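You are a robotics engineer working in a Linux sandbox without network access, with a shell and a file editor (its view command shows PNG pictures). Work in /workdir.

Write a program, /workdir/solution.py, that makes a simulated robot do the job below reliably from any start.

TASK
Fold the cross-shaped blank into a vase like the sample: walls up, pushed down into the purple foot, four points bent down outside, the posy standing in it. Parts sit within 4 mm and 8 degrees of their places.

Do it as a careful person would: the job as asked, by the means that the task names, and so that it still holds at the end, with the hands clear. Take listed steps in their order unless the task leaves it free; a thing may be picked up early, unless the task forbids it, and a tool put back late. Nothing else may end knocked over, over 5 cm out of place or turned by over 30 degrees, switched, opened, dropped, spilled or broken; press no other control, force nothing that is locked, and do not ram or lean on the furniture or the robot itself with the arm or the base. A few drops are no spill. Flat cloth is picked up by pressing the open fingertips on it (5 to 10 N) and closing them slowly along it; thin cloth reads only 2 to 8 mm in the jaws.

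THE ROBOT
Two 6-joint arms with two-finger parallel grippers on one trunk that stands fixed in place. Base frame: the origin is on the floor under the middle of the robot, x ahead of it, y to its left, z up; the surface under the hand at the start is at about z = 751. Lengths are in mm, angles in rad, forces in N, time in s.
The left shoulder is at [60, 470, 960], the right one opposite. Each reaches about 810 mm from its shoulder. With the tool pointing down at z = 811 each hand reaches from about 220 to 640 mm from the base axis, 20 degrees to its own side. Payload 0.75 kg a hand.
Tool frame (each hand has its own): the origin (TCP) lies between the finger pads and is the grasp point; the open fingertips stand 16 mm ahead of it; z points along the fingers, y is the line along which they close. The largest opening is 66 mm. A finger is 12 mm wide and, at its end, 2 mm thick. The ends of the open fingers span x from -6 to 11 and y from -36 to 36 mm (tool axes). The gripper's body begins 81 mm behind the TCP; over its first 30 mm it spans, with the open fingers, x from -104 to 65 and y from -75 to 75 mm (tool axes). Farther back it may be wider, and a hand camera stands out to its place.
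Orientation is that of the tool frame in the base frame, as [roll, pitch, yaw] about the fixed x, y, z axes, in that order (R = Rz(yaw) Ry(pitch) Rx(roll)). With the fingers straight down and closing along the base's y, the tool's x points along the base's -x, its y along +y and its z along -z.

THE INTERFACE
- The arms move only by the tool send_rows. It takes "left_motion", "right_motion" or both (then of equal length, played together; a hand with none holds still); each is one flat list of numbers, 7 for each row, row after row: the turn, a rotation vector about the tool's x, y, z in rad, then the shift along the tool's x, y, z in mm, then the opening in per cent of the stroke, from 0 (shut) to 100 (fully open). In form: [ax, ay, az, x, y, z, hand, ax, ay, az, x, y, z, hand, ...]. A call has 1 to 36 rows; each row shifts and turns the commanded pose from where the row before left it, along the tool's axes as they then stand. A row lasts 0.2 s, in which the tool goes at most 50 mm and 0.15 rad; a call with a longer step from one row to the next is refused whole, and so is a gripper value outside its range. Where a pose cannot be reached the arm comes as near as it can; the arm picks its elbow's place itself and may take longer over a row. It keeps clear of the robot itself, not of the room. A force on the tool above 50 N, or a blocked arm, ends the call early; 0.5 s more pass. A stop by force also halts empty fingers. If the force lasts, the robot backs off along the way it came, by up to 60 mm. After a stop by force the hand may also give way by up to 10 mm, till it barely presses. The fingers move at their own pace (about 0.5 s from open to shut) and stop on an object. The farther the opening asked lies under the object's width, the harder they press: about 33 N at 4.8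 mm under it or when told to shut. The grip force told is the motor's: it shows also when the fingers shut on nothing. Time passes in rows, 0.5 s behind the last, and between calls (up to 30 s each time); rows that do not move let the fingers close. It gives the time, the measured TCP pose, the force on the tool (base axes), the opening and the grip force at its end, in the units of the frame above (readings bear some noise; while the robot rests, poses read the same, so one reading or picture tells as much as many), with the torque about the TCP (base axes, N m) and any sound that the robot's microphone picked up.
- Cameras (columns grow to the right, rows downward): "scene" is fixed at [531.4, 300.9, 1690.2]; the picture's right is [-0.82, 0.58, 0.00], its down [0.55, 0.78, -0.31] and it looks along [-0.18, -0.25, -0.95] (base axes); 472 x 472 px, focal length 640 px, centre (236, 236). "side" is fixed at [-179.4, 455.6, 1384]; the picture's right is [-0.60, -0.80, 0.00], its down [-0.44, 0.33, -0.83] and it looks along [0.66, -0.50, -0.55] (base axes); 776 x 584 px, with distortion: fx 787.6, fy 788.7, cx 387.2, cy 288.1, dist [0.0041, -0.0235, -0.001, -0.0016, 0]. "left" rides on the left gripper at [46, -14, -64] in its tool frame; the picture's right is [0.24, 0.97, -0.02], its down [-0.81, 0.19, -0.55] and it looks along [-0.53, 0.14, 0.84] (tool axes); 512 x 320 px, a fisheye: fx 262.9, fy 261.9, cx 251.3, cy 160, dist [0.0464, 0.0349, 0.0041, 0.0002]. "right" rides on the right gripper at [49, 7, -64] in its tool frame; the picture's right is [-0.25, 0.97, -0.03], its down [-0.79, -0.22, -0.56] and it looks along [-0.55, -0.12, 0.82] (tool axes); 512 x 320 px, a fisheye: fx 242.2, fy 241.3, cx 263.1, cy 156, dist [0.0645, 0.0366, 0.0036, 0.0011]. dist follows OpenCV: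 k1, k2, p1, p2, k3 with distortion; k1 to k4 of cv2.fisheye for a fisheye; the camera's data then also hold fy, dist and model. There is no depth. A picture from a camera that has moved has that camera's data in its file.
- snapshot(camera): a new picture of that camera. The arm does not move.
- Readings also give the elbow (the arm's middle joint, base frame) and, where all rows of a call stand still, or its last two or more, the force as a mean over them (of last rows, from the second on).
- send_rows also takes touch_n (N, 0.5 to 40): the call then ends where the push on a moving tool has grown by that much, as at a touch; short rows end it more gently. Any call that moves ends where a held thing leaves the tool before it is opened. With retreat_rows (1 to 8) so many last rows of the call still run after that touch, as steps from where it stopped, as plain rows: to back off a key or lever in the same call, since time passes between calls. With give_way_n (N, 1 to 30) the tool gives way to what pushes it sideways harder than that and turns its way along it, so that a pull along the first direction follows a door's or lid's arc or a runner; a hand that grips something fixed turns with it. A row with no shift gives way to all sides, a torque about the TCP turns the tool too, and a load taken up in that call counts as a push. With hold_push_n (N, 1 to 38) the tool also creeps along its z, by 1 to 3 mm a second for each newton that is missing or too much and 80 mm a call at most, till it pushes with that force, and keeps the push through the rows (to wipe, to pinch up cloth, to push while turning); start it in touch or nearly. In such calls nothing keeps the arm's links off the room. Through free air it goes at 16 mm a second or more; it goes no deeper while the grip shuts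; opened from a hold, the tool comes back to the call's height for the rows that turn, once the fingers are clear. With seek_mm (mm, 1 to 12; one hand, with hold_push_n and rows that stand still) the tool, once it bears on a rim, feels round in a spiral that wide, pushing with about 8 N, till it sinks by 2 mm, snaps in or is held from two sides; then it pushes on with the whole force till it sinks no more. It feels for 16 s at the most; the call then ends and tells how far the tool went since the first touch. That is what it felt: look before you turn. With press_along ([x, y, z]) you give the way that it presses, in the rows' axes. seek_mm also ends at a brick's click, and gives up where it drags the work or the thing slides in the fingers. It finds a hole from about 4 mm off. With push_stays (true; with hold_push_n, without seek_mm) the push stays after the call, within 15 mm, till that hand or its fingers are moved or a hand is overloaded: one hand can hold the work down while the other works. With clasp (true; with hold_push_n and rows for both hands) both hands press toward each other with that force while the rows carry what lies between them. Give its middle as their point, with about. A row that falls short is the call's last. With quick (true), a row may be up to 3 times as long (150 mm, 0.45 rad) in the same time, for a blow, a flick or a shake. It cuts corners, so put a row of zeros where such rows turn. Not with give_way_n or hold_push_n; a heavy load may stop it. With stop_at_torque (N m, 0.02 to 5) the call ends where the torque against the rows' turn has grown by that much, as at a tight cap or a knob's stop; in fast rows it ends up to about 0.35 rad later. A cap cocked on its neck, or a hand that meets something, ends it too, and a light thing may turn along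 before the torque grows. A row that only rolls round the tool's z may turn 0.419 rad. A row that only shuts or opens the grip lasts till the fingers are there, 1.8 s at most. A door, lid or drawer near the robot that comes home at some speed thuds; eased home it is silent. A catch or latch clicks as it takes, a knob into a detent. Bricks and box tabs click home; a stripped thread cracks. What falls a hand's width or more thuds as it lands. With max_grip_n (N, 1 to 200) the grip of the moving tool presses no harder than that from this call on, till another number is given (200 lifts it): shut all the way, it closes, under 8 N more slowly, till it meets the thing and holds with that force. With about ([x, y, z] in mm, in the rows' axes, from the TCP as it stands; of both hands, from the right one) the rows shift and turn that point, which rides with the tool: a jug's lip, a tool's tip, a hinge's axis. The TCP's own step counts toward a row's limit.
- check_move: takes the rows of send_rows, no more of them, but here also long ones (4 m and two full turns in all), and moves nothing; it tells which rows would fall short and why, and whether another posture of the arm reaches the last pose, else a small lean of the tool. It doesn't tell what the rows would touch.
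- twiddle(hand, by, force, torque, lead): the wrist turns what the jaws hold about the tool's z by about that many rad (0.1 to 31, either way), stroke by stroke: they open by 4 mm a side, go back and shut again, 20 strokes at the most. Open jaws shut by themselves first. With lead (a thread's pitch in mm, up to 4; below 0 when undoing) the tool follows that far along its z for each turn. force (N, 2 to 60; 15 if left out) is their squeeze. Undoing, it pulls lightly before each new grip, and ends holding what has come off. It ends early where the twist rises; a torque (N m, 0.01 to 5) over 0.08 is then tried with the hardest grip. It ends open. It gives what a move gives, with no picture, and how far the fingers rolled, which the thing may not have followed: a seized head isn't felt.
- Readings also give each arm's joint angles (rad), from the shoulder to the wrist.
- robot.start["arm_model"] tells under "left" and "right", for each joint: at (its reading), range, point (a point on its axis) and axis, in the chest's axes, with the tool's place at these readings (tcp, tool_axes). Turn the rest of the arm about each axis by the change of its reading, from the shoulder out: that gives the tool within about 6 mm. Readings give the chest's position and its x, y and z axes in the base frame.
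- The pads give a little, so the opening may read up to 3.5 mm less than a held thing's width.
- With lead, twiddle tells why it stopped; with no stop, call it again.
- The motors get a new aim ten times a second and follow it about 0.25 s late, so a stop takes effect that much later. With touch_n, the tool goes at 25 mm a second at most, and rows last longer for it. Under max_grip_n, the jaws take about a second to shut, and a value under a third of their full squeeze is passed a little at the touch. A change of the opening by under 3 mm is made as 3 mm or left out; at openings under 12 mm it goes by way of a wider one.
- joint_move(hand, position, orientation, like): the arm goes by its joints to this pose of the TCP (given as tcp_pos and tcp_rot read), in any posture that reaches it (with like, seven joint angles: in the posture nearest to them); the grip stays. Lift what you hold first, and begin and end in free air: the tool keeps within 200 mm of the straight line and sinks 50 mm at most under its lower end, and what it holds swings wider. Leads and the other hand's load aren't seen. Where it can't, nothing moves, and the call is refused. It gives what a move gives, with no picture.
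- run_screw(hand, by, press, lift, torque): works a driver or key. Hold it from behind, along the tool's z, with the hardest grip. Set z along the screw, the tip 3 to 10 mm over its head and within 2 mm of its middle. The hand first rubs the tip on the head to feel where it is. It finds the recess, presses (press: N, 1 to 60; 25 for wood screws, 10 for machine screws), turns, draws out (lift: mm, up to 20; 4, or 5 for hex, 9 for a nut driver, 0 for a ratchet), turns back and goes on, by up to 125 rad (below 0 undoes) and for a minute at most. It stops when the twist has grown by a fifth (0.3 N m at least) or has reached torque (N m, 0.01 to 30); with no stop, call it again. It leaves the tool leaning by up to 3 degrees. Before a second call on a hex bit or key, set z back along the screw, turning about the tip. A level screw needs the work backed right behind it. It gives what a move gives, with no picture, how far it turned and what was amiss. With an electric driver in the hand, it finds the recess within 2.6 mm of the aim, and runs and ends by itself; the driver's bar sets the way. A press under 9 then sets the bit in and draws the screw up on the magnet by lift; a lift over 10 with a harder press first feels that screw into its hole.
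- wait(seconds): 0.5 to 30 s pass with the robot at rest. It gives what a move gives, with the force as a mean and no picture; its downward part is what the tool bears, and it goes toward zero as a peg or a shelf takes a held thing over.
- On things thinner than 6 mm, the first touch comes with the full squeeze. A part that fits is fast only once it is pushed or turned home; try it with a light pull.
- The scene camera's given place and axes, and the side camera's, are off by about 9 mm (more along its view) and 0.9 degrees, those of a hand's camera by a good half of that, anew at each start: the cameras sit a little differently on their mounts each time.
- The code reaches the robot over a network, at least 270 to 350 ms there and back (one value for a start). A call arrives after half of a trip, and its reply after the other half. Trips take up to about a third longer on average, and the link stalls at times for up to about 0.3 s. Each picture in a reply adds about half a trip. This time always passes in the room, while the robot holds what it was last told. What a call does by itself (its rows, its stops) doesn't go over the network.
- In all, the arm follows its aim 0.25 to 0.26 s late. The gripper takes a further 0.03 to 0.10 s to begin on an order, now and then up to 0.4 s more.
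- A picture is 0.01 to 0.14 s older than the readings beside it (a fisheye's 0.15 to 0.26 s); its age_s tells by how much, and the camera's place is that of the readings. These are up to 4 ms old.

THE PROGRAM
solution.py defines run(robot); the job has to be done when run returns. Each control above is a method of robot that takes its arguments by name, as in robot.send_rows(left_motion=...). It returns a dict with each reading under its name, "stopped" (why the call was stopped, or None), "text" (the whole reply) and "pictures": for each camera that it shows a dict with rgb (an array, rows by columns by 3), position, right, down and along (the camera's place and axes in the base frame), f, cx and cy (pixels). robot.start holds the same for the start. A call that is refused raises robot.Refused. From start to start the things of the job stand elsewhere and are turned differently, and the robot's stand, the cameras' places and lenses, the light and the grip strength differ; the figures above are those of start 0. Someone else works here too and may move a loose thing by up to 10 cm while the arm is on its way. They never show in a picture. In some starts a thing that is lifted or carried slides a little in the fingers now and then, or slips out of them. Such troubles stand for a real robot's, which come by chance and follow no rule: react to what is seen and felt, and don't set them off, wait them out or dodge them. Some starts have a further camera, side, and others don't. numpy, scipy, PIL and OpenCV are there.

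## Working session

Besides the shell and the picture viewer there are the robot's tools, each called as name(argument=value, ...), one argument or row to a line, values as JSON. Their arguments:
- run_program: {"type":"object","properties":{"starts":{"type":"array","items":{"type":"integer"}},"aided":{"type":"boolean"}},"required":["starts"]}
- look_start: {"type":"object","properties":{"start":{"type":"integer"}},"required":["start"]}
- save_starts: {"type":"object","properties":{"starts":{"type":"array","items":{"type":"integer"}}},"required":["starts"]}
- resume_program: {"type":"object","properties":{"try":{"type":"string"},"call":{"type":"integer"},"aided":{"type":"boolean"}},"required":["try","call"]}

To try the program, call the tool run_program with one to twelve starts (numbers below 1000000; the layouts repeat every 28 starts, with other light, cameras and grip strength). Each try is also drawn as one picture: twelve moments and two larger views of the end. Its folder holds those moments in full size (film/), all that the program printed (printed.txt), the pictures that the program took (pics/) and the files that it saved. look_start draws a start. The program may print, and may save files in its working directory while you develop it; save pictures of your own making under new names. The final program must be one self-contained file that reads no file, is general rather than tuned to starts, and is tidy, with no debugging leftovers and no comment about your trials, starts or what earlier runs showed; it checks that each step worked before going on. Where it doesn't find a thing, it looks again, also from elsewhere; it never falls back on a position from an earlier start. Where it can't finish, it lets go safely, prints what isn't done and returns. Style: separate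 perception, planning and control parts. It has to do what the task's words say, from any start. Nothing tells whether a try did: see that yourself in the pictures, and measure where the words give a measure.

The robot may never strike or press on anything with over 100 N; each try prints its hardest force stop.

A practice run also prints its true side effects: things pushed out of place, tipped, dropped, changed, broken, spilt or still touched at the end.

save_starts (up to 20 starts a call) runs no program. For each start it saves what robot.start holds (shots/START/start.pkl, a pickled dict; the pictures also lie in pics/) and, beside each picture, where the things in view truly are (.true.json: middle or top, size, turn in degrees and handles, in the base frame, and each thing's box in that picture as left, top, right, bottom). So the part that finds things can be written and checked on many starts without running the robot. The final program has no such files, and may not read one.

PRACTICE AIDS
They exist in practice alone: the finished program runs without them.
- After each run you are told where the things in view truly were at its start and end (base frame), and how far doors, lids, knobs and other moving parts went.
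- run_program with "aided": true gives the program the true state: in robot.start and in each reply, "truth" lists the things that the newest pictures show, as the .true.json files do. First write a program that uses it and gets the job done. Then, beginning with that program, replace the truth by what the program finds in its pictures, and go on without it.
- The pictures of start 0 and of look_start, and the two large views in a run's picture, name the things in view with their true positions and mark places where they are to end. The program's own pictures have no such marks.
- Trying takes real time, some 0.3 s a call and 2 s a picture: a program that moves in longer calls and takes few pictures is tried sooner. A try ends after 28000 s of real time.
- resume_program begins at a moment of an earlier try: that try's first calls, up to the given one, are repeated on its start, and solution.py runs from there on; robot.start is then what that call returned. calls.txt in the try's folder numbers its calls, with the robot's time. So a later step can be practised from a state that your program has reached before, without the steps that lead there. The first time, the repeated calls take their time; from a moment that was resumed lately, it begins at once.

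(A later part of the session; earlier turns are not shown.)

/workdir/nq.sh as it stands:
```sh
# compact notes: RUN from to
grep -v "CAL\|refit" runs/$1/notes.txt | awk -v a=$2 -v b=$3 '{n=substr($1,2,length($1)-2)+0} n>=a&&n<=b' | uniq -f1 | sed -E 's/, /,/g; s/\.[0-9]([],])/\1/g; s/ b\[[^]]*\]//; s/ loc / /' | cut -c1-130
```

run_program(
  starts=[476002,756002,784002,812027,840021,868006],
  aided=true,
)

```text
start 476002: the program ran to its end; ended at 926 s after 414 calls; force stops 0; side effects: none; picture: runs/049_start476002/film.png
truly, at the start (base frame, mm): purple vase foot middle [499.0, -54.0, 786.0], turned 78.0 degrees; blossom vase blank middle [534.0, 181.0, 798.0], turned 67.0 degrees; paper posy middle [487.0, -196.0, 854.0], turned 1.0 degrees; green origami paper middle [702.0, 713.0, 760.0], its own corners [[628.0, 789.0, 763.0], [626.0, 639.0, 760.0], [776.0, 637.0, 763.0], [778.0, 787.0, 760.0]], 100% lying open; red origami paper middle [713.0, 508.0, 760.0], its own corners [[628.0, 571.0, 760.0], [650.0, 423.0, 763.0], [798.0, 445.0, 760.0], [776.0, 593.0, 763.0]], 100% lying open
truly, at the end (base frame, mm): purple vase foot middle [487.0, -121.0, 786.0], turned 86.0 degrees; blossom vase blank middle [535.0, 182.0, 798.0], turned 173.0 degrees; paper posy middle [480.0, 32.0, 854.0], turned 33.0 degrees; blossom vase blank right point middle [465.0, 191.0, 871.0], turned to -0.0 degrees (shut -122.0, open 0.0); blossom vase blank front point middle [544.0, 256.0, 868.0], turned to -0.0 degrees (shut -122.0, open 0.0); blossom vase blank right wall middle [490.0, 188.0, 830.0], turned to 58.5 degrees (shut 90.0, open 0.0); blossom vase blank front wall middle [540.0, 229.0, 829.0], turned to 55.2 degrees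 (shut 90.0, open 0.0)
truly, parts that move: blossom vase blank back point turns from -122 (shut) to 0 (open) degrees: -0 at the start, -0 to -0 on the way, 0 at the end; blossom vase blank back wall turns from 90 (shut) to 0 (open) degrees: -0.1 at the start, -0.1 to 109.2 on the way, 59.2 at the end; blossom vase blank right point turns from -122 (shut) to 0 (open) degrees: -0 at the start, -0 to -0 on the way, -0 at the end; blossom vase blank right wall turns from 90 (shut) to 0 (open) degrees: -0.2 at the start, -0.2 to 108.8 on the way, 58.5 at the end; blossom vase blank left wall turns from 90 (shut) to 0 (open) degrees: -0.1 at the start, -1.4 to 107.9 on the way, 58.9 at the end; blossom vase blank left point turns from -122 (shut) to 0 (open) degrees: -0 at the start, -0.8 to -0 on the way, -0.7 at the end; blossom vase blank front wall turns from 90 (shut) to 0 (open) degrees: -0.1 at the start, -0.3 to 108.6 on the way, 55.2 at the end; blossom vase blank front point turns from -122 (shut) to 0 (open) degrees: -0 at the start, -0 to -0 on the way, -0 at the end
Setback: no room could be made.
Setback: no room could be made.
Setback: no room could be made.
Setback: no room could be made.
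Setback: no room could be made.
Setback: no room could be made.
Setback: no room could be made.
Not done: blank set in the foot; blank pushed down; four points bent down; posy standing in the vase.

start 756002: the program ran to its end; ended at 1064 s after 432 calls; force stops 0; side effects: none; picture: runs/049_start756002/film.png
truly, at the start (base frame, mm): purple vase foot middle [499.0, -54.0, 786.0], turned 78.0 degrees; blossom vase blank middle [534.0, 181.0, 798.0], turned 67.0 degrees; paper posy middle [487.0, -196.0, 854.0], turned 1.0 degrees
truly, at the end (base frame, mm): purple vase foot middle [461.0, 280.0, 786.0], turned 101.0 degrees; paper posy middle [463.0, 276.0, 859.0], turned 11.0 degrees; blossom vase blank left point middle [453.0, 318.0, 843.0], turned to -107.5 degrees (shut -122.0, open 0.0); blossom vase blank front point middle [422.0, 273.0, 843.0], turned to -107.3 degrees (shut -122.0, open 0.0); blossom vase blank left wall middle [455.0, 307.0, 809.0], turned to 88.8 degrees (shut 90.0, open 0.0); blossom vase blank front wall middle [434.0, 275.0, 809.0], turned to 88.9 degrees (shut 90.0, open 0.0); blossom vase blank back point middle [499.0, 288.0, 843.0], turned to -107.4 degrees (shut -122.0, open 0.0); blossom vase blank right point middle [468.0, 242.0, 843.0], turned to -107.5 degrees (shut -122.0, open 0.0); blossom vase blank back wall middle [487.0, 286.0, 809.0], turned to 88.4 degrees (shut 90.0, open 0.0); blossom vase blank right wall middle [466.0, 254.0, 809.0], turned to 88.4 degrees (shut 90.0, open 0.0)
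truly, parts that move: blossom vase blank back point turns from -122 (shut) to 0 (open) degrees: -0 at the start, -178 to -0 on the way, -107.4 at the end; blossom vase blank back wall turns from 90 (shut) to 0 (open) degrees: -0.1 at the start, -0.1 to 108.9 on the way, 88.4 at the end; blossom vase blank right point turns from -122 (shut) to 0 (open) degrees: -0 at the start, -178 to -0 on the way, -107.5 at the end; blossom vase blank right wall turns from 90 (shut) to 0 (open) degrees: -0.2 at the start, -0.2 to 108.1 on the way, 88.4 at the end; blossom vase blank left wall turns from 90 (shut) to 0 (open) degrees: -0.1 at the start, -2.1 to 108.2 on the way, 88.8 at the end; blossom vase blank left point turns from -122 (shut) to 0 (open) degrees: -0 at the start, -178 to -0 on the way, -107.5 at the end; blossom vase blank front wall turns from 90 (shut) to 0 (open) degrees: -0.1 at the start, -0.1 to 108.2 on the way, 88.9 at the end; blossom vase blank front point turns from -122 (shut) to 0 (open) degrees: -0 at the start, -178 to -0 on the way, -107.3 at the end
The vase is finished.

start 784002: the program ran to its end; ended at 1020 s after 423 calls; force stops 0; side effects: none; picture: runs/049_start784002/film.png
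truly, at the start (base frame, mm): purple vase foot middle [499.0, -54.0, 786.0], turned 78.0 degrees; blossom vase blank middle [534.0, 181.0, 798.0], turned 67.0 degrees; paper posy middle [487.0, -196.0, 854.0], turned 1.0 degrees; green origami paper middle [702.0, 713.0, 760.0], its own corners [[628.0, 789.0, 763.0], [626.0, 639.0, 760.0], [776.0, 637.0, 763.0], [778.0, 787.0, 760.0]], 100% lying open
truly, at the end (base frame, mm): purple vase foot middle [465.0, 276.0, 786.0], turned 107.0 degrees; blossom vase blank middle [466.0, 276.0, 772.0], turned -73.0 degrees; paper posy middle [469.0, 269.0, 859.0], turned 16.0 degrees; blossom vase blank left point middle [454.0, 314.0, 843.0], turned to -107.5 degrees (shut -122.0, open 0.0); blossom vase blank front point middle [427.0, 264.0, 843.0], turned to -107.3 degrees (shut -122.0, open 0.0); blossom vase blank left wall middle [458.0, 302.0, 809.0], turned to 88.1 degrees (shut 90.0, open 0.0); blossom vase blank back point middle [502.0, 287.0, 843.0], turned to -107.4 degrees (shut -122.0, open 0.0); blossom vase blank front wall middle [439.0, 268.0, 809.0], turned to 87.3 degrees (shut 90.0, open 0.0); blossom vase blank right point middle [477.0, 239.0, 843.0], turned to -107.4 degrees (shut -122.0, open 0.0); blossom vase blank back wall middle [491.0, 283.0, 809.0], turned to 90.0 degrees (shut 90.0, open 0.0)
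truly, parts that move: blossom vase blank back point turns from -122 (shut) to 0 (open) degrees: -0 at the start, -178 to -0 on the way, -107.4 at the end; blossom vase blank back wall turns from 90 (shut) to 0 (open) degrees: -0.1 at the start, -0.1 to 109.1 on the way, 90 at the end; blossom vase blank right point turns from -122 (shut) to 0 (open) degrees: -0 at the start, -178 to -0 on the way, -107.4 at the end; blossom vase blank right wall turns from 90 (shut) to 0 (open) degrees: -0.2 at the start, -0.2 to 108.1 on the way, 89.2 at the end; blossom vase blank left wall turns from 90 (shut) to 0 (open) degrees: -0.1 at the start, -1.5 to 103.7 on the way, 88.1 at the end; blossom vase blank left point turns from -122 (shut) to 0 (open) degrees: -0 at the start, -178 to -0 on the way, -107.5 at the end; blossom vase blank front wall turns from 90 (shut) to 0 (open) degrees: -0.1 at the start, -0.2 to 104.6 on the way, 87.3 at the end; blossom vase blank front point turns from -122 (shut) to 0 (open) degrees: -0 at the start, -178 to -0 on the way, -107.3 at the end
The vase is finished.

start 812027: the program ran to its end; ended at 1004 s after 384 calls; force stops 0; side effects: none; picture: runs/049_start812027/film.png
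truly, at the start (base frame, mm): purple vase foot middle [320.0, -67.0, 780.0], turned 4.0 degrees; blossom vase blank middle [381.0, 153.0, 792.0], turned 66.0 degrees; paper posy middle [578.0, -75.0, 782.0], turned 82.0 degrees; blossom vase blank right wall middle [407.0, 210.0, 792.0], turned to -0.1 degrees (shut 90.0, open 0.0); blossom vase blank front wall middle [438.0, 127.0, 792.0], turned to -0.1 degrees (shut 90.0, open 0.0); blossom vase blank back wall middle [323.0, 179.0, 792.0], turned to -0.1 degrees (shut 90.0, open 0.0); blossom vase blank left wall middle [355.0, 95.0, 792.0], turned to -0.2 degrees (shut 90.0, open 0.0); blossom vase blank right point middle [426.0, 254.0, 792.0], turned to -0.0 degrees (shut -122.0, open 0.0); blossom vase blank front point middle [482.0, 107.0, 792.0], turned to -0.0 degrees (shut -122.0, open 0.0); blossom vase blank back point middle [280.0, 198.0, 792.0], turned to -0.0 degrees (shut -122.0, open 0.0); blossom vase blank left point middle [335.0, 51.0, 792.0], turned to -0.0 degrees (shut -122.0, open 0.0); folding board middle [374.0, 5.0, 772.0], turned -95.0 degrees; crumpled green paper ball middle [558.0, 110.0, 767.0], turned -80.0 degrees; sample vase middle [406.0, -244.0, 859.0], turned -95.0 degrees; cotton swab middle [625.0, -15.0, 793.0], turned 12.0 degrees; red origami paper middle [615.0, 298.0, 754.0], its own corners [[543.0, 376.0, 754.0], [537.0, 226.0, 757.0], [686.0, 219.0, 754.0], [693.0, 369.0, 757.0]], 100% lying open
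truly, at the end (base frame, mm): purple vase foot middle [322.0, -64.0, 780.0], turned 3.0 degrees; paper posy middle [322.0, -58.0, 853.0], turned -174.0 degrees; wooden plaque middle [458.0, -567.0, 755.0], turned -95.0 degrees; sample vase middle [406.0, -244.0, 859.0], turned -95.0 degrees; bone folder middle [569.0, -472.0, 756.0], turned 9.0 degrees; ink pad lid middle [524.0, -685.0, 769.0], turned to -0.0 degrees (shut 0.0, open 120.0); blossom vase blank front point middle [324.0, -103.0, 837.0], turned to -107.4 degrees (shut -122.0, open 0.0)
truly, parts that move: blossom vase blank right wall turns from 90 (shut) to 0 (open) degrees: -0.1 at the start, -1 to 103.5 on the way, 87.3 at the end; blossom vase blank front wall turns from 90 (shut) to 0 (open) degrees: -0.1 at the start, -1.1 to 106.5 on the way, 88.6 at the end; blossom vase blank back wall turns from 90 (shut) to 0 (open) degrees: -0.1 at the start, -1.2 to 106.7 on the way, 88.7 at the end; blossom vase blank left wall turns from 90 (shut) to 0 (open) degrees: -0.2 at the start, -1.6 to 104.6 on the way, 90 at the end; blossom vase blank right point turns from -122 (shut) to 0 (open) degrees: -0 at the start, -178 to -0 on the way, -107.5 at the end; blossom vase blank front point turns from -122 (shut) to 0 (open) degrees: -0 at the start, -178 to -0 on the way, -107.4 at the end; blossom vase blank back point turns from -122 (shut) to 0 (open) degrees: -0 at the start, -178 to 0.1 on the way, -107.4 at the end; blossom vase blank left point turns from -122 (shut) to 0 (open) degrees: -0 at the start, -178 to -0 on the way, -107.4 at the end
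The vase is finished.

start 840021: the program ran to its end; ended at 958 s after 413 calls; force stops 0; side effects: none; picture: runs/049_start840021/film.png
truly, at the start (base frame, mm): purple vase foot middle [479.0, -75.0, 783.0], turned -132.0 degrees; blossom vase blank middle [390.0, 102.0, 795.0], turned -73.0 degrees; paper posy middle [485.0, 32.0, 851.0], turned 112.0 degrees; blossom vase blank right point middle [422.0, -4.0, 795.0], turned to -0.0 degrees (shut -122.0, open 0.0); folding board middle [405.0, -48.0, 776.0], turned -86.0 degrees; blossom vase blank right wall middle [409.0, 42.0, 795.0], turned to -0.2 degrees (shut 90.0, open 0.0); blossom vase blank front point middle [284.0, 70.0, 795.0], turned to -0.0 degrees (shut -122.0, open 0.0); blossom vase blank front wall middle [330.0, 84.0, 795.0], turned to -0.1 degrees (shut 90.0, open 0.0); sample vase middle [473.0, -289.0, 862.0], turned -86.0 degrees; blossom vase blank left wall middle [372.0, 162.0, 795.0], turned to -0.2 degrees (shut 90.0, open 0.0); blossom vase blank left point middle [359.0, 208.0, 795.0], turned to -0.0 degrees (shut -122.0, open 0.0); blossom vase blank back wall middle [451.0, 120.0, 795.0], turned to -0.1 degrees (shut 90.0, open 0.0); blossom vase blank back point middle [497.0, 134.0, 795.0], turned to -0.0 degrees (shut -122.0, open 0.0); lilac blossom paper middle [659.0, -21.0, 758.0], its own corners [[689.0, 57.0, 757.0], [701.0, -93.0, 757.0], [701.0, -93.0, 757.0], [689.0, 57.0, 757.0]], 51% lying open; crumpled green paper ball middle [529.0, 328.0, 770.0], turned -123.0 degrees
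truly, at the end (base frame, mm): purple vase foot middle [406.0, -85.0, 783.0], turned -115.0 degrees; blossom vase blank middle [406.0, -86.0, 769.0], turned 155.0 degrees; paper posy middle [407.0, -79.0, 856.0], turned 157.0 degrees; sample vase middle [473.0, -289.0, 862.0], turned -86.0 degrees; crumpled green paper ball middle [529.0, 328.0, 770.0], turned -123.0 degrees; red origami paper middle [566.0, 433.0, 757.0], its own corners [[481.0, 496.0, 757.0], [504.0, 348.0, 760.0], [652.0, 370.0, 757.0], [629.0, 518.0, 760.0]], 100% lying open; blossom vase blank back point middle [390.0, -121.0, 840.0], turned to -107.4 degrees (shut -122.0, open 0.0)
truly, parts that move: blossom vase blank right point turns from -122 (shut) to 0 (open) degrees: -0 at the start, -178 to -0 on the way, -107.4 at the end; blossom vase blank right wall turns from 90 (shut) to 0 (open) degrees: -0.2 at the start, -0.8 to 103.2 on the way, 88.2 at the end; blossom vase blank front point turns from -122 (shut) to 0 (open) degrees: -0 at the start, -178 to -0 on the way, -107.4 at the end; blossom vase blank front wall turns from 90 (shut) to 0 (open) degrees: -0.1 at the start, -1.5 to 105.9 on the way, 88.4 at the end; blossom vase blank left wall turns from 90 (shut) to 0 (open) degrees: -0.2 at the start, -0.2 to 107.1 on the way, 89.1 at the end; blossom vase blank left point turns from -122 (shut) to 0 (open) degrees: -0 at the start, -178 to -0 on the way, -107.4 at the end; blossom vase blank back wall turns from 90 (shut) to 0 (open) degrees: -0.1 at the start, -0.3 to 103.6 on the way, 88.9 at the end; blossom vase blank back point turns from -122 (shut) to 0 (open) degrees: -0 at the start, -178 to -0 on the way, -107.4 at the end
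The vase is finished.

start 868006: the program ran to its end; ended at 925 s after 377 calls; force stops 0; side effects: none; picture: runs/049_start868006/film.png
truly, at the start (base frame, mm): purple vase foot middle [326.0, -40.0, 775.0], turned 44.0 degrees; blossom vase blank middle [331.0, 143.0, 787.0], turned -85.0 degrees; paper posy middle [284.0, -140.0, 843.0], turned 105.0 degrees; blossom vase blank right wall middle [336.0, 81.0, 787.0], turned to -0.2 degrees (shut 90.0, open 0.0); blossom vase blank right point middle [340.0, 33.0, 787.0], turned to -0.0 degrees (shut -122.0, open 0.0); blossom vase blank back wall middle [393.0, 149.0, 787.0], turned to -0.1 degrees (shut 90.0, open 0.0); blossom vase blank front wall middle [268.0, 138.0, 787.0], turned to -0.1 degrees (shut 90.0, open 0.0); blossom vase blank left wall middle [325.0, 206.0, 787.0], turned to -0.2 degrees (shut 90.0, open 0.0); blossom vase blank back point middle [441.0, 153.0, 787.0], turned to -0.0 degrees (shut -122.0, open 0.0); blossom vase blank front point middle [220.0, 134.0, 787.0], turned to -0.0 degrees (shut -122.0, open 0.0); folding board middle [325.0, -10.0, 768.0], turned -91.0 degrees; blossom vase blank left point middle [321.0, 254.0, 787.0], turned to -0.0 degrees (shut -122.0, open 0.0); crumpled green paper ball middle [511.0, 173.0, 761.0], turned -88.0 degrees; sample vase middle [374.0, -256.0, 854.0], turned -91.0 degrees; cotton swab middle [599.0, 44.0, 785.0], turned -99.0 degrees; cotton swab middle [603.0, 50.0, 785.0], turned 14.0 degrees
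truly, at the end (base frame, mm): purple vase foot middle [326.0, 22.0, 775.0], turned 59.0 degrees; blossom vase blank middle [325.0, 22.0, 761.0], turned -31.0 degrees; paper posy middle [331.0, 20.0, 848.0], turned 61.0 degrees; sample vase middle [374.0, -256.0, 854.0], turned -91.0 degrees; wooden plaque middle [486.0, -505.0, 751.0], turned -131.0 degrees; bone folder middle [506.0, -395.0, 752.0], turned 2.0 degrees; wooden plaque middle [434.0, -673.0, 751.0], turned -118.0 degrees; red origami paper middle [571.0, 369.0, 749.0], its own corners [[496.0, 444.0, 749.0], [497.0, 294.0, 752.0], [647.0, 295.0, 749.0], [645.0, 445.0, 752.0]], 100% lying open; eraser middle [599.0, -458.0, 755.0], turned -108.0 degrees
truly, parts that move: blossom vase blank right wall turns from 90 (shut) to 0 (open) degrees: -0.2 at the start, -0.8 to 105.2 on the way, 88.3 at the end; blossom vase blank right point turns from -122 (shut) to 0 (open) degrees: -0 at the start, -178 to -0 on the way, -107.5 at the end; blossom vase blank back wall turns from 90 (shut) to 0 (open) degrees: -0.1 at the start, -0.9 to 106.1 on the way, 88 at the end; blossom vase blank front wall turns from 90 (shut) to 0 (open) degrees: -0.1 at the start, -0.3 to 104.6 on the way, 89.2 at the end; blossom vase blank left wall turns from 90 (shut) to 0 (open) degrees: -0.2 at the start, -0.7 to 104.5 on the way, 88.9 at the end; blossom vase blank back point turns from -122 (shut) to 0 (open) degrees: -0 at the start, -178 to -0 on the way, -107.4 at the end; blossom vase blank front point turns from -122 (shut) to 0 (open) degrees: -0 at the start, -178 to -0 on the way, -107.4 at the end; blossom vase blank left point turns from -122 (shut) to 0 (open) degrees: -0 at the start, -178 to -0 on the way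, -107.5 at the end
The vase is finished.
```

```bash
cd /workdir && ls && wc -l src/*.py && bash nq.sh 049_start476002 150 420
```

```text
b1.py
b2.py
build.py
caltest.py
cb.py
cs.py
dev
ed.py
fb.py
final_a.py
final_b.py
fitb.py
fs.py
geo.py
jumps.py
k1.py
k2.py
last.py
lib.py
m1.py
m2.py
mkres.py
nn.sh
notes.sh
nq.sh
par.sh
pics
pk.py
ps.py
runs
s2.py
s3.py
s4.py
s5.py
s6.py
s7.py
s8.py
shots
sim.py
solution.py
src
src_old
src_v1
src_v2
src_v3
src_v3b
src_v4
src_v5
src_v6
st.py
st2.py
start0
t.py
t10.py
t11.py
t12.py
t13.py
t14.py
t15.py
t16.py
t17.py
t18.py
t19.py
t2.py
t20.py
t21.py
t22.py
t3.py
t4.py
t5.py
t6.py
t7.py
t8.py
t9.py
tools.py
tr.py
v
v1.py
w1.py
   165 src/00_head.py
   115 src/10_arm.py
   262 src/20_vision.py
   306 src/30_shapes.py
   308 src/35_find.py
   224 src/40_control.py
   220 src/50_plan.py
   378 src/55_motions.py
   202 src/60_skills.py
   196 src/70_job.py
  2376 total
[151] AT right Carry [49,8,111,-53,41,83]
[156] shut 3.9 29.2
[160] #12 0.97 posy [472,34,830] y30 t0.2 ERR [-6,-2,0] y-2 T1
[181] #13 0.95 posy [472,34,770] y29 t0.2 ERR [-5,-1,2] y-4 T0
[192] AT right Carry [34,37,89,-126,-39,-80]
[198] shut 8.5 18.8
[202] #14 0.99 foot [481,-125,783] y-96 t0.5 ERR [-4,-3,2] y-1 T0
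[215] #15 1.00 foot [480,-123,769] y-96 t0.1 ERR [-6,-2,1] y-2 T0
[215] SETBACK no room could be made
[241] AT left Carry [5,23,140,70,-60,-4]
[246] shut 0.1 28.7
[251] #16 0.96 blank [530,179,816] y7 t5.4 ERR [-1,-2,1] y-1 T6 B[59,55,59,60,1,0,0,0]
[267] #17 0.98 blank [533,180,799] y7 t0.4 ERR [-1,-2,1] y-1 T0 B[59,55,59,60,1,0,0,0]
[274] AT left Carry [-9,25,92,139,-60,4]
[279] shut 0.1 29.0
[283] #18 0.91 blank [534,179,814] y22 t1.5 ERR [-1,-2,2] y-1 T1 B[59,56,59,60,1,0,0,0]
[297] #19 0.96 blank [531,176,799] y22 t0.2 ERR [-2,-2,1] y-0 T0 B[59,59,59,60,1,0,0,0]
[303] AT left Carry [-15,17,101,145,-47,-16]
[307] shut 0.1 28.4
[311] #20 0.96 blank [532,180,812] y7 t3.2 ERR [-2,-2,2] y-1 T4 B[59,55,59,60,1,0,0,0]
[327] #21 0.96 blank [531,176,800] y6 t0.4 ERR [-1,-2,2] y-1 T0 B[59,55,59,60,1,0,0,0]
[333] AT left Carry [-10,25,91,141,-60,3]
[336] shut 0.1 28.9
[340] #22 0.97 blank [530,178,810] y-8 t0.2 ERR [-2,-2,1] y-0 T1 B[59,55,59,60,1,0,0,0]
[354] #23 0.96 blank [534,177,800] y-8 t0.3 ERR [-1,-2,2] y-1 T0 B[59,55,59,59,1,0,0,0]
[360] AT left Carry [-8,36,73,143,-75,11]
[366] shut 0.1 29.0
[370] #24 0.95 blank [534,178,814] y7 t0.5 ERR [-2,-2,1] y-1 T0 B[59,55,59,59,1,0,0,0]
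[384] #25 0.96 blank [532,178,799] y7 t0.2 ERR [-1,-2,1] y-0 T0 B[59,55,59,59,1,0,0,0]
[390] AT left Carry [-10,25,91,140,-60,3]
[392] shut 0.1 29.0
[396] #26 0.98 blank [530,177,811] y-8 t0.9 ERR [-1,-2,0] y-0 T0 B[59,55,59,59,1,0,0,0]
[411] #27 0.96 blank [533,179,800] y-8 t0.2 ERR [-1,-2,2] y-1 T0 B[59,55,58,59,1,0,0,0]
[412] cpu 78
[414] END | blank [535,182,798] y173 t0 |  foot [487,-121,786] y86 t0 |  posy [480,32,854] y33 t0 | wall 55.2 58.5 59.2 58.9 | poi
```

```bash
cd /workdir && cat src/55_motions.py
```

```text
# ======================================================================================
# Planning: the motions of the job
#
# A motion holds lists of (tool pose, opening) steps, and a cost that ranks it among its like.
# ======================================================================================

WALL_RAISED, WALL_CREASED, POINT_BENT = 25 * DEG, 45 * DEG, 95 * DEG

Grasp = namedtuple("Grasp", "pose opening approach force gaps cost")
Grasp.__doc__ = "A tool pose in a thing's axes; how to come to it; the gaps that show it is held."


def fingertips_at(point, axes):
    return point - axes @ FINGERTIP, axes


def wall_hold(roll, skew, up=46.5, aside=0.0):
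    """The tool's pose in the axes of a wall that it pinches."""
    return fingertips_at(np.array([up, aside, 0]), rot_z(skew) @ tool_axes([-1, 0, 0], roll * UP))


def wall_grasps(card, owner):
    """Grasps of the blank's walls (the raised ones, if any), in the axes of the thing that they carry."""
    base, flat = compose(invert(owner.pose()), card.pose()), card.walls.max() < WALL_RAISED
    walls = [compose(base, frame) for frame, raised, bent in zip(card.frames(), card.walls, card.points)
             if flat or raised > WALL_RAISED and bent < 40 * DEG]
    return [Grasp(compose(wall, wall_hold(roll, skew, 46.5 + 12 * abs(skew))),
                  30 if flat else 44, 75, 200, (-1, 2), 2 * abs(skew))
            for wall in walls for roll in (1, -1) for skew in np.array([0, 20, -20, 45, -45]) * DEG]


def rim_grasps():
    """Grasps of the empty foot's walls; leaning fingers reach farther along, clear of the corner behind."""
    grasps = []
    for wall, roll, lean in itertools.product(range(4), (1, -1), np.array([0, 20, -20, 40, -40]) * DEG):
        hold = fingertips_at([31.5, 16 * lean, 23], rot_y(-7 * DEG) @ rot_x(lean) @ tool_axes(-UP, [roll, 0, 0]))
        grasps.append(Grasp(compose((np.zeros(3), rot_z(wall * QUARTER)), hold), 26, 45, 15, (1, 13), abs(lean)))
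    return grasps


def leaf_grasps(leans, across=0.0):
    """Grasps of the posy's leaf above the flowers: by its faces, or (a quarter turn across) by its edges."""
    return [Grasp(backed(fingertips_at(149 * UP, rot_z(across) @ rot_y(lean) @ tool_axes(-UP, [0, roll, 0])), -8),
                  24 + 8 * across, 55, 15 + 10 * abs(lean), (0.8, 17), abs(lean) + 0.3 * across)
            for roll in (1, -1) for lean in np.array(leans) * DEG]


def stem_grasps(posy):
    """Grasps from above of a posy that lies: by its three stems, which spares the soft stump."""
    _, axes = posy.pose()
    along, grasps = bearing(axes[:, 2]), []
    flat_side = np.arctan2(axes[2, 1], axes[:, 1] @ heading(along + QUARTER))
    for half, lean, tilt in grid((0, 180), range(-30, 61, 15), range(-45, 46, 15)) * DEG:
        tool = turn(tilt * heading(along)) @ hand_axes(along + half, lean, along)
        hold = compose(invert(posy.pose()), backed(fingertips_at(posy.world((52 + 22 * max(lean, 0)) * UP), tool), -7))
        cost = abs(lean) + 0.5 * abs(tilt) + 2 * abs(wrap(tilt - flat_side, 60 * DEG))
        grasps.append(Grasp(hold, 34, 50, 20, (0.8, 28), cost))
    return grasps


class Carry:
    """Take a thing by a grasp, move it through a list of poses and let go of it."""

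    def __init__(self, grasp, path, cost=0.0):
        self.grasp, self.path, self.cost = grasp, path, grasp.cost + cost

    def steps(self):
        poses = [compose(pose, self.grasp.pose) for pose in self.path]
        poses = [backed(poses[0], self.grasp.approach), *poses, backed(poses[-1], self.grasp.approach)]
        return [(pose, self.grasp.opening) for pose in poses]


def carry_path(scene, thing, goal):
    """Poses of a thing from where it is, straight up, across as low as is free, and down to a goal."""
    start, hindrances = thing.pose(), obstacles(scene, *scene.load(thing)) + [Obstacle(clutter(scene))]
    hull = unplace(start, np.concatenate([part.world(part.hull()) for part in scene.load(thing)]))
    wanted = np.clip(clearances(hindrances, np.concatenate([place(start, hull), place(goal, hull)])), 8, 28)
    for height in max(start[0][2], goal[0][2]) + np.arange(12, 240, 8):
        ends = [(shifted(pose, (height - pose[0][2]) * UP), 0) for pose in (start, goal)]
        across = [pose for pose, _ in in_between(ends, 20)]
        points = np.concatenate([place(pose, hull) for pose in across])
        if (clearances(hindrances, points) >= wanted).all():
            break
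    return [start, *across, goal]


def plan_carry(scene, thing, grasps, goals):
    """The best way to bring a thing to one of some (pose, cost) goals."""
    paths = [(carry_path(scene, thing, pose), cost) for pose, cost in goals]
    motions = [Carry(grasp, *path) for grasp in grasps for path in paths]
    return best_plan(motions, obstacles(scene, *scene.load(thing)))


def upright_goals(position, yaw, twists):
    return [((position, rot_z(yaw + twist)), 0.4 * abs(twist)) for twist in np.array(twists) * DEG]


def plan_foot_move(scene, position):
    """The best way to move the foot; a corner toward the nearer shoulder eases the work on it."""
    corner_first = bearing(nearer_shoulder(position) - position) + 45 * DEG
    twist = np.clip(wrap(corner_first - scene.foot.yaw, QUARTER), -15 * DEG, 15 * DEG)
    grasps = wall_grasps(scene.card, scene.foot) if scene.in_foot(scene.card) else rim_grasps()
    return plan_carry(scene, scene.foot, grasps, upright_goals(position, scene.foot.yaw + twist, [0]))


def plan_standing(scene, position):
    """The best way to take the posy by its leaf and stand it at a position."""
    posy, steep = scene.posy, (-75, -60, -45, 45, 60, 75)
    grasps = leaf_grasps(steep) + leaf_grasps(steep, QUARTER) if posy.lies else leaf_grasps(range(-60, 61, 15))
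    return plan_carry(scene, posy, grasps, upright_goals(position, posy.yaw, range(-120, 121, 30)))


def plan_planting(scene):
    """The best way to stand the posy in the vase; if it can be, square to the walls as in the sample."""
    posy, foot = scene.posy, scene.foot
    seat = np.array([*(scene.card.position + foot.position)[:2] / 2, foot.position[2] + Foot.SEAT - 1])
    goals = upright_goals(seat, scene.square_to_foot(posy), [0, 90, -90])
    return plan_carry(scene, posy, leaf_grasps(range(-45, 46, 15)), goals) or plan_standing(scene, seat)


def free_beds(scene):
    """Free poses for the lying posy with its stump on the board, the nearest first."""
    posy, beds = scene.posy, []
    others = [Obstacle(part) for thing in (scene.foot, scene.card, scene.sample) for part in bulk(thing)]
    others += [Obstacle(clutter(scene)), Obstacle(lambda points: apart(points, scene.stand) - 35)]
    for spot in scene.board.world(grid([-60, -20, 20, 60], range(-250, 251, 50), [Posy.RADIUS + 1])):
        for twist in np.arange(-160, 161, 20) * DEG:
            bed = spot, rot_z(twist) @ posy.pose()[1]
            points = place(bed, posy.hull())
            if clearances(others, points).min() > 20 and unplace(scene.board.pose(), points)[:, 0].min() > -110:
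                beds.append(bed)
    return sorted(beds, key=lambda bed: pose_distance(bed, posy.pose(), 100))


def plan_righting(scene):
    """The best way to stand the lying posy up; if it lies awkwardly, to lay it down better first."""
    posy, start, beds = scene.posy, scene.posy.pose(), free_beds(scene)
    options = [(plan.cost, plan) for bed in beds[:12:4] if (plan := plan_standing(scene, scene.floor(bed[0])))]
    for bed in [] if options else beds[:60]:
        if laying := plan_carry(scene, posy, stem_grasps(posy), [(bed, 0)]):
            posy.put(bed)
            if standing := plan_standing(scene, scene.floor(bed[0])):
                options.append((laying.cost + standing.cost, laying))
            posy.put(start)
    return min(options, key=lambda option: option[0], default=(0, None))[1]


class Fold:
    """Pinch a wall, crease it beyond upright on the stand, and turn the blank.

    It is turned by `midway` when the wall is at its `top` angle, and by `twist` in the end.
    """

    def __init__(self, scene, wall, roll, skew, top, midway, twist):
        self.start, self.angle, self.stand = scene.card.pose(), scene.card.walls[wall], scene.stand
        self.wall, self.roll, self.skew, self.top = wall, roll, skew, top
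        self.hold = wall_hold(roll, skew)
        self.yaws = scene.card.yaw + np.array([0, midway, twist])
        self.result = self.stand, rot_z(self.yaws[2])
        self.cost = 1.5 * abs(skew) + 0.1 * abs(twist) + 0.8 * abs(midway)

    def reach(self):
        """Steps to where the shutting fingers take the wall; a flat one is reached under."""
        def under(radius, height, pitch):
            """The lower fingertip at a radius and a height from the blank's middle."""
            slope = rot_z(out + self.skew) @ rot_y(-pitch * DEG)
            tip = self.start[0] + radius * heading(out) + height * UP + FULL_GAP / 2 * slope[:, 2]
            return fingertips_at(tip, slope @ wall_hold(self.roll, 0)[1]), FULL_GAP

        out = self.yaws[0] + self.wall * QUARTER
        if self.angle < 18 * DEG:
            return [under(150, 20, 30), under(145, -15, 30), under(115, -21, 28), under(82, -22, 27), under(78, -6, 15)]
        pinch = compose(compose(self.start, Card.wall_frame(self.wall, max(self.angle, 24 * DEG))), self.hold)
        return [(backed(pinch, 80), 40), (pinch, 40)]

    def refit(self, tool, card):
        """Take the hold on the wall as it is measured; gives how much of the wall is in the fingers."""
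        seen = compose(invert(compose(card.pose(), card.frames()[self.wall])), tool)
        up, aside, _ = place(seen, FINGERTIP)
        self.hold = wall_hold(self.roll, bearing(-seen[1][:, 2]), up, aside)
        return Card.WALL - up

    def holding(self, angle, inset, rise, yaw):
        """The step that holds the wall at an angle, with its hinge inside the stand's edge and above it."""
        base = self.stand + rise * UP - inset * heading(yaw + self.wall * QUARTER), rot_z(yaw)
        return compose(compose(base, Card.wall_frame(self.wall, angle * DEG)), self.hold), 0

    def crease(self):
        first = max(self.angle / DEG, 20)
        return [self.holding(first + share * (self.top - first), 10 * ramp(share, 0, 0.3),
                             2 + 12 * ramp(share, 0.7, 0), np.interp(share, (0.3, 1), self.yaws[:2]))
                for share in np.linspace(0, 1, 8)]

    def ease(self):
        return [self.holding(self.top + (72 - self.top) * ramp(share, 0, 0.7), 10 * ramp(share, 1, 0.5),
                             2 + 5 * ramp(share, 0, 0.5), np.interp(share, (0.2, 1), self.yaws[1:]))
                for share in np.linspace(0.1, 1, 10)]

    def leave(self):
        pose, _ = self.ease()[-1]
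        return [(pose, 56), (backed(pose, 80), 56)]

    def steps(self):
        return self.reach() + self.crease() + self.ease() + self.leave()


def handy_bearing(scene):
    """The way that a flat wall should face to be taken: about toward the board's free end."""
    along = scene.board.yaw + QUARTER
    free_end = along + np.pi * (heading(along) @ (scene.stand - scene.board.position) < 0)
    shoulder = nearer_shoulder(scene.stand + 200 * heading(free_end))
    in_reach = bearing(shoulder - scene.stand) - np.sign(shoulder[1]) * 48 * DEG
    return free_end + 0.5 * wrap(in_reach - free_end)


def plan_fold(scene, walls):
    """The best way to crease one of some walls that leaves another one as handy as can be."""
    facing = wrap(scene.card.yaw + np.arange(4) * QUARTER - handy_bearing(scene))
    motions = []
    for wall, twist in itertools.product(walls, np.arange(-135, 136, 15) * DEG):
        amiss = min((abs(wrap(facing[other] + twist)) for other in walls if other != wall), default=0)
        top = 108 if scene.card.walls[wall] < 30 * DEG else 118
        if abs(facing[wall]) < 100 * DEG:
            for roll, skew, midway in itertools.product((1, -1), (0, 15, -15, 30, -30), (0, 40, -40)):
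                motions.append(Fold(scene, wall, roll, skew * DEG, top, midway * DEG, twist))
                motions[-1].cost += 8 * amiss ** 2
    return best_plan(motions, obstacles(scene, scene.card))


def plan_return_to_stand(scene, walls):
    """The best way to put the blank on its stand anew with one of some walls handy; a flat one comes aslant."""
    card, goals = scene.card, []
    slant = 12 * DEG * (card.walls.max() < WALL_RAISED)
    for wall, twist in itertools.product(walls, np.array([0, 15, -15, 30, -30, 60, -60, 100, -100]) * DEG):
        goal = (scene.stand + (1 + Card.HALF * slant) * UP,
                rot_z(handy_bearing(scene) + twist) @ rot_y(-slant) @ rot_z(-wall * QUARTER))
        if pose_distance(goal, card.pose(), 40) > 8:
            goals.append((goal, abs(twist) + 2 * twist ** 4 + pose_distance(goal, card.pose(), 100) / 400))
    return plan_carry(scene, card, wall_grasps(card, card), goals)


def plan_setting(scene):
    """The best way to set the creased blank into the mouth of the foot."""
    goals = upright_goals(scene.foot.position + 31 * UP, scene.square_to_foot(scene.card), [0, 90, -90])
    return plan_carry(scene, scene.card, wall_grasps(scene.card, scene.card), goals)


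class Press:
    """Push the blank's base down to its seat in the foot with shut fingers."""

    def __init__(self, scene, spin):
        def at(height):
            return fingertips_at(scene.foot.position + height * UP, hand_axes(spin))

        base = scene.height_in_foot(scene.card)
        self.above, self.near, self.bottom = at(base + 120), at(base + 6), at(Foot.SEAT + 3)
        self.eased, self.rising = at(Foot.SEAT + 13), [at(Foot.SEAT + 38), at(Foot.SEAT + 65)]
        self.cost = 0.0

    def steps(self):
        return [(self.above, 0), (self.bottom, 0)]


def plan_press(scene):
    motions = [Press(scene, scene.foot.yaw + k * QUARTER) for k in range(4)]
    return best_plan(motions, obstacles(scene, scene.card, scene.foot))


class Bend:
    """Spread a point outward while the other finger braces the far wall, then pinch it to its wall."""

    def __init__(self, card, wall, roll, slant, lean):
        crease = place(compose(card.pose(), card.frames()[4 + wall]), np.zeros(3))
        out = card.yaw + wall * QUARTER

        def at(beyond, above, gap, tilt=0):
            """The outer fingertip so far beyond and above the crease."""
            axes = hand_axes(out + roll * QUARTER, tilt * DEG, out) @ rot_y(lean)
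            tip = crease + beyond * heading(out) + above * UP + 23 * lean * heading(out + roll * QUARTER)
            return fingertips_at(tip - roll * gap / 2 * axes[:, 1], axes), gap

        # While the far point stands, it braces too, and the hand can work higher up for a longer lever.
        lever = slant / 2 + 2 * (card.points[(wall + 2) % 4] < 45 * DEG)
        self.enter = [at(-22, 50, 14), at(-22, lever, 14, slant)]
        self.spread = [at(-9, lever, 40, slant), at(-4, lever + 1, 50, slant), at(13, slant / 2 + 3, 66, slant)]
        self.wrap = [at(14, -3, 66, 4), at(14, -4, 22), at(13, -12, 19), at(9, -20, 14), at(5, -20, 14)]
        self.leave = [at(13, -20, 30), at(24, -20, 50), at(39, -18, 66), at(39, 50, 66)]
        self.wall, self.cost = wall, 0.3 * (16 - slant) + 4 * abs(lean)

    def steps(self):
        return self.enter + self.spread + self.wrap + self.leave


def plan_bend(scene, walls):
    motions = [Bend(scene.card, *way) for way in itertools.product(walls, (1, -1), (16, 10), (0, 15 * DEG, -15 * DEG))]
    return best_plan(motions, obstacles(scene, scene.card, scene.foot))


def in_sweep(scene, thing):
    """Whether a thing is in the way of the flat blank as it is turned on its stand."""
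    return scene.card.walls.min() < WALL_CREASED and apart(thing.world(thing.hull()), scene.stand).min() < 138


def layout_gains(scene):
    """Places for the foot and the posy (their present ones first), and the room to work that each pair gains."""
    def short(spots, other, wanted):
        return np.maximum(wanted - apart(spots, other), 0)

    def beyond_reach(a, a_most, b, b_most):
        """How far two places are from being both within the reach of one arm."""
        return np.min([np.maximum(apart(a, point) - a_most, 0) + np.maximum(apart(b, point) - b_most, 0)
                       for point in SHOULDER.values()], axis=0)

    def choices(thing):
        spots = scene.board.world(grid(np.arange(-64, 65, 8), np.arange(-252, 253, 8), [0]))
        spots = np.vstack([thing.position, spots])
        way = length(spots - thing.position)
        relay = np.minimum(beyond_reach(spots, 660, spots[0], 670), 12)
        return spots, (0.05 * way + 12 * (way > 0) + relay) / (5 if seated else 1)

    card, foot, posy = scene.card, scene.foot, scene.posy
    seated = scene.deep_in_foot(card)
    on_stand = 131 if card.walls.min() < WALL_CREASED else 40 if scene.in_foot(card) else 70
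    feet, foot_cost = choices(foot)
    foot_cost += (2 * np.maximum(36 - scene.board.margin(feet), 0) + 2 * short(feet, scene.stand, on_stand + 54)
                  + 0.7 * short(feet, scene.sample.position, 175) + 2 * short(feet, scene.sample.position, 155))
    foot_cost[1:] += 1e6 * (scene.in_foot(card) and not seated)
    posies, posy_cost = choices(posy)
    posy_cost += 2 * short(posies, scene.stand, on_stand + 62) + short(posies, scene.sample.position, 125)
    posy_cost[1:] += 1e6 * posy.lies
    feet = feet[:, None]
    in_the_way = np.minimum(short(feet, posy.position, 110), short(posies, foot.position, 110))
    cost = (foot_cost[:, None] + posy_cost + 2 * beyond_reach(feet, 530, posies, 650) + in_the_way
            + 0.7 * short(feet, posies, 165))
    # With the blank seated, room is only sought where the present layout has failed.
    cost += 40 * seated * ((apart(feet, foot.position) < 30) & (apart(posies, posy.position) < 30))
    return feet[:, 0], posies, cost[0, 0] - cost


def plan_relay(scene, thing, planner, places, goal):
    """The first of two moves that pass a thing from one arm to the other on its way to a goal, or None."""
    start = thing.pose()
    others = [scene.stand] + [other.position for other in (scene.foot, scene.posy, scene.sample) if other is not thing]
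    stops = [spot for spot in places[1:] if apart(others, spot).min() > 125 and apart(spot, thing.position) > 30]
    for stop in sorted(stops, key=lambda spot: apart(list(SHOULDER.values()), spot).max())[:15:5]:
        if first := planner(scene, stop):
            scene.move(thing, first.motion.path[-1])
            second = planner(scene, goal)
            scene.move(thing, start)
            if second:
                return first
    return None


def plan_room(scene):
    """The first move toward the best layout for which all moves can be made: its plan and its thing."""
    feet, posies, gains = layout_gains(scene)
    before = [thing.pose() for thing in scene.loose]
    while gains.max() > 0:
        i, j = np.unravel_index(gains.argmax(), gains.shape)
        moves = [(scene.foot, plan_foot_move, feet, i, gains), (scene.posy, plan_standing, posies, j, gains.T)]
        if apart(feet[i], posies[0]) < apart(posies[j], feet[0]):
            moves.reverse()
        plans = []
        for thing, planner, places, chosen, own_gains in moves:
            if chosen:
                goal = places[chosen]
                plans.append((planner(scene, goal) or plan_relay(scene, thing, planner, places, goal), thing))
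                scene.move(thing, (goal, thing.pose()[1]))
                if not plans[-1][0]:
                    own_gains[1:][apart(places[1:], goal) < 45] = 0
        for thing, pose in zip(scene.loose, before):
            thing.put(pose)
        if all(plan for plan, _ in plans):
            return plans[0]
    raise Setback("no room could be made")
```

```bash
cd /workdir && cat src/70_job.py
```

```text
# ======================================================================================
# The job: each stage has a check on what was measured, and an action toward it
# ======================================================================================

def flat_walls(scene):
    return list(np.flatnonzero(scene.card.walls < WALL_CREASED))


def upright_points(scene):
    return list(np.flatnonzero(scene.card.points < POINT_BENT))


def posy_may_stay(scene):
    """A posy that lies may wait until it is in the way or is wanted."""
    return not scene.posy.lies or upright_points(scene) and not in_sweep(scene, scene.posy)


def has_room(scene):
    if scene.in_foot(scene.posy):
        return True
    if flat_walls(scene) and not (in_sweep(scene, scene.foot) or in_sweep(scene, scene.posy)):
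        return True
    if not scene.deep_in_foot(scene.card):
        return layout_gains(scene)[2].max() <= 0
    if upright_points(scene):
        return all(plan_bend(scene, [wall]) for wall in upright_points(scene))
    return scene.posy.lies or bool(plan_planting(scene))


def is_set(scene):
    card = scene.card
    square = card.lean < 15 * DEG and abs(card.yaw - scene.square_to_foot(card)) < 10 * DEG
    centred = scene.in_foot(card) and apart(card.position, scene.foot.position) < 7
    return scene.deep_in_foot(card) or square and centred


def is_seated(scene):
    card = scene.card
    slack = 5 if card.points.max() > POINT_BENT else 3
    return is_set(scene) and scene.height_in_foot(card) < Foot.SEAT + slack and card.lean < 5 * DEG


def is_planted(scene):
    posy = scene.posy
    return (scene.in_foot(posy) and scene.height_in_foot(posy) < Foot.SEAT + 4
            and apart(posy.world(150 * UP), scene.foot.position) < 12)


def right_posy(worker):
    worker.carry(plan_righting(worker.scene), worker.scene.posy)


def make_room(worker):
    """Move the foot to where it stands firm and within reach, or the posy clear of the work."""
    worker.carry(*plan_room(worker.scene))


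def raise_wall(worker):
    """Crease one wall so far that it stays up when it is let go."""
    scene, card = worker.scene, worker.scene.card
    plan = apart(card.position, scene.stand) < 35 and card.lean < 5 * DEG and plan_fold(scene, flat_walls(scene))
    if not plan:
        return worker.carry(plan_return_to_stand(scene, flat_walls(scene)), card)
    arm, fold = worker.approach(plan, card)
    arm.follow(fold.reach()[1:], 50, learn=True)
    arm.grip(0, 200)
    held = worker.see_held(arm, card, compose(card.frames()[fold.wall], fold.hold))
    scene.doubt(card, [fold.wall])
    if not held or fold.refit(arm.pose(), card) < 10:
        arm.follow(fold.crease()[:1], 30)
        card.put((scene.stand, rot_z(card.yaw)))
        arm.grip(fold.reach()[-1][1])
        raise Setback("the wall is not well in the fingers")
    arm.follow(fold.crease(), 80)
    card.bend(fold.wall, 60 * DEG)
    worker.rig.call("wait", seconds=8)
    arm.follow(fold.ease(), 100, learn=True)
    card.put(fold.result)
    arm.grip(fold.leave()[0][1])
    arm.follow(fold.leave()[1:])


def set_in_foot(worker):
    """Set the creased blank into the foot; if it lies awkwardly, on the stand first."""
    scene = worker.scene
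    if plan := plan_setting(scene):
        worker.carry(plan, scene.card, into=scene.foot)
    else:
        worker.carry(plan_return_to_stand(scene, range(4)), scene.card)


def push_down(worker):
    """Press the base into the foot, whose rim brings the walls upright."""
    scene, card = worker.scene, worker.scene.card
    arm, press = worker.approach(plan_press(scene), card)
    scene.doubt(card, range(8))
    arm.move(press.near, tolerance=1.5)
    arm.sink(press.bottom, 28)
    if arm.pose()[0][2] < press.bottom[0][2] + 12:
        card.put((scene.foot.position + Foot.SEAT * UP, rot_z(card.yaw)))
        card.bend(range(4), 88 * DEG)
    shake_off(arm, press)
    arm.follow([(press.above, 0)])


def shake_off(arm, press):
    """The points may cling to the hand: work the fingers close above the board until the vase stays behind."""
    def view_at(pose):
        arm.follow([(pose, 0)], 40)
        return arm.look()

    for opening in (14, 18, 22, 26):
        arm.follow([(press.eased, 0)], 30)
        arm.grip(opening)
        arm.grip(0)
        if not card_rides_along(*map(view_at, press.rising)):
            return
    arm.follow([(press.eased, 0)], 30)
    raise Setback("the vase clings to the hand")


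def bend_point(worker):
    """Bend one of the least tried points down outside and hold it flat until its crease has set."""
    scene, card, tries = worker.scene, worker.scene.card, worker.tries_at_point
    walls = [wall for wall in upright_points(scene) if tries[wall] == tries[upright_points(scene)].min()]
    arm, bend = worker.approach(plan_bend(scene, walls), card)
    tries[bend.wall] += 1
    scene.doubt(card, [4 + bend.wall, 4 + (bend.wall + 2) % 4])
    arm.move(bend.enter[-1][0], tolerance=1.0)
    arm.follow(bend.spread, 5)
    if arm.gap < FULL_GAP - 6:
        arm.follow((bend.enter + bend.spread[:-1])[::-1], 15)
        raise Setback("the point did not yield")
    arm.follow(bend.wrap, 15)
    arm.grip(0, 200)
    if arm.gap < 0.7:
        raise Setback("the fingers missed the point")
    worker.rig.call("wait", seconds=18)
    card.bend(4 + bend.wall, 107 * DEG)
    arm.grip(bend.leave[0][1])
    arm.follow(bend.leave[1:], 25)


def plant_posy(worker):
    scene = worker.scene
    worker.carry(plan_planting(scene), scene.posy, into=scene.foot)


Stage = namedtuple("Stage", "result done action tries")
PREPARATIONS = (Stage("posy upright", posy_may_stay, right_posy, 6), Stage("room to work", has_room, make_room, 9))
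STAGES = (Stage("walls up", lambda scene: not flat_walls(scene), raise_wall, 14),
          Stage("blank set in the foot", is_set, set_in_foot, 6),
          Stage("blank pushed down", is_seated, push_down, 7),
          Stage("four points bent down", lambda scene: not upright_points(scene), bend_point, 10),
          Stage("posy standing in the vase", is_planted, plant_posy, 5))


def next_stage(scene, tried):
    """The first stage that is not done and still has tries; none that needs a blank in the foot without it."""
    for stage in PREPARATIONS + STAGES:
        if not stage.done(scene):
            if tried.count(stage) < stage.tries:
                return stage
            if stage in STAGES and not is_set(scene):
                break
    return None


def work(worker):
    """Measure, act toward the next stage, and recover from setbacks, until nothing is left to try."""
    tried, setbacks_in_a_row = [], 0
    while setbacks_in_a_row < 5:
        try:
            if not worker.calibrated:
                worker.survey()
            worker.refresh()
            while stage := next_stage(worker.scene, tried):
                tried.append(stage)
                setbacks_in_a_row = 0
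                stage.action(worker)
                worker.refresh()
            return
        except Setback as setback:
            print(f"Setback: {setback}.")
            setbacks_in_a_row += 1
            with contextlib.suppress(Setback):
                worker.withdraw()


def run(robot):
    worker = Worker(robot)
    work(worker)
    with contextlib.suppress(Setback):
        worker.park()
    missing = [stage.result for stage in STAGES if not (worker.calibrated and stage.done(worker.scene))]
    print("Not done: " + "; ".join(missing) + "." if missing else "The vase is finished.")
```

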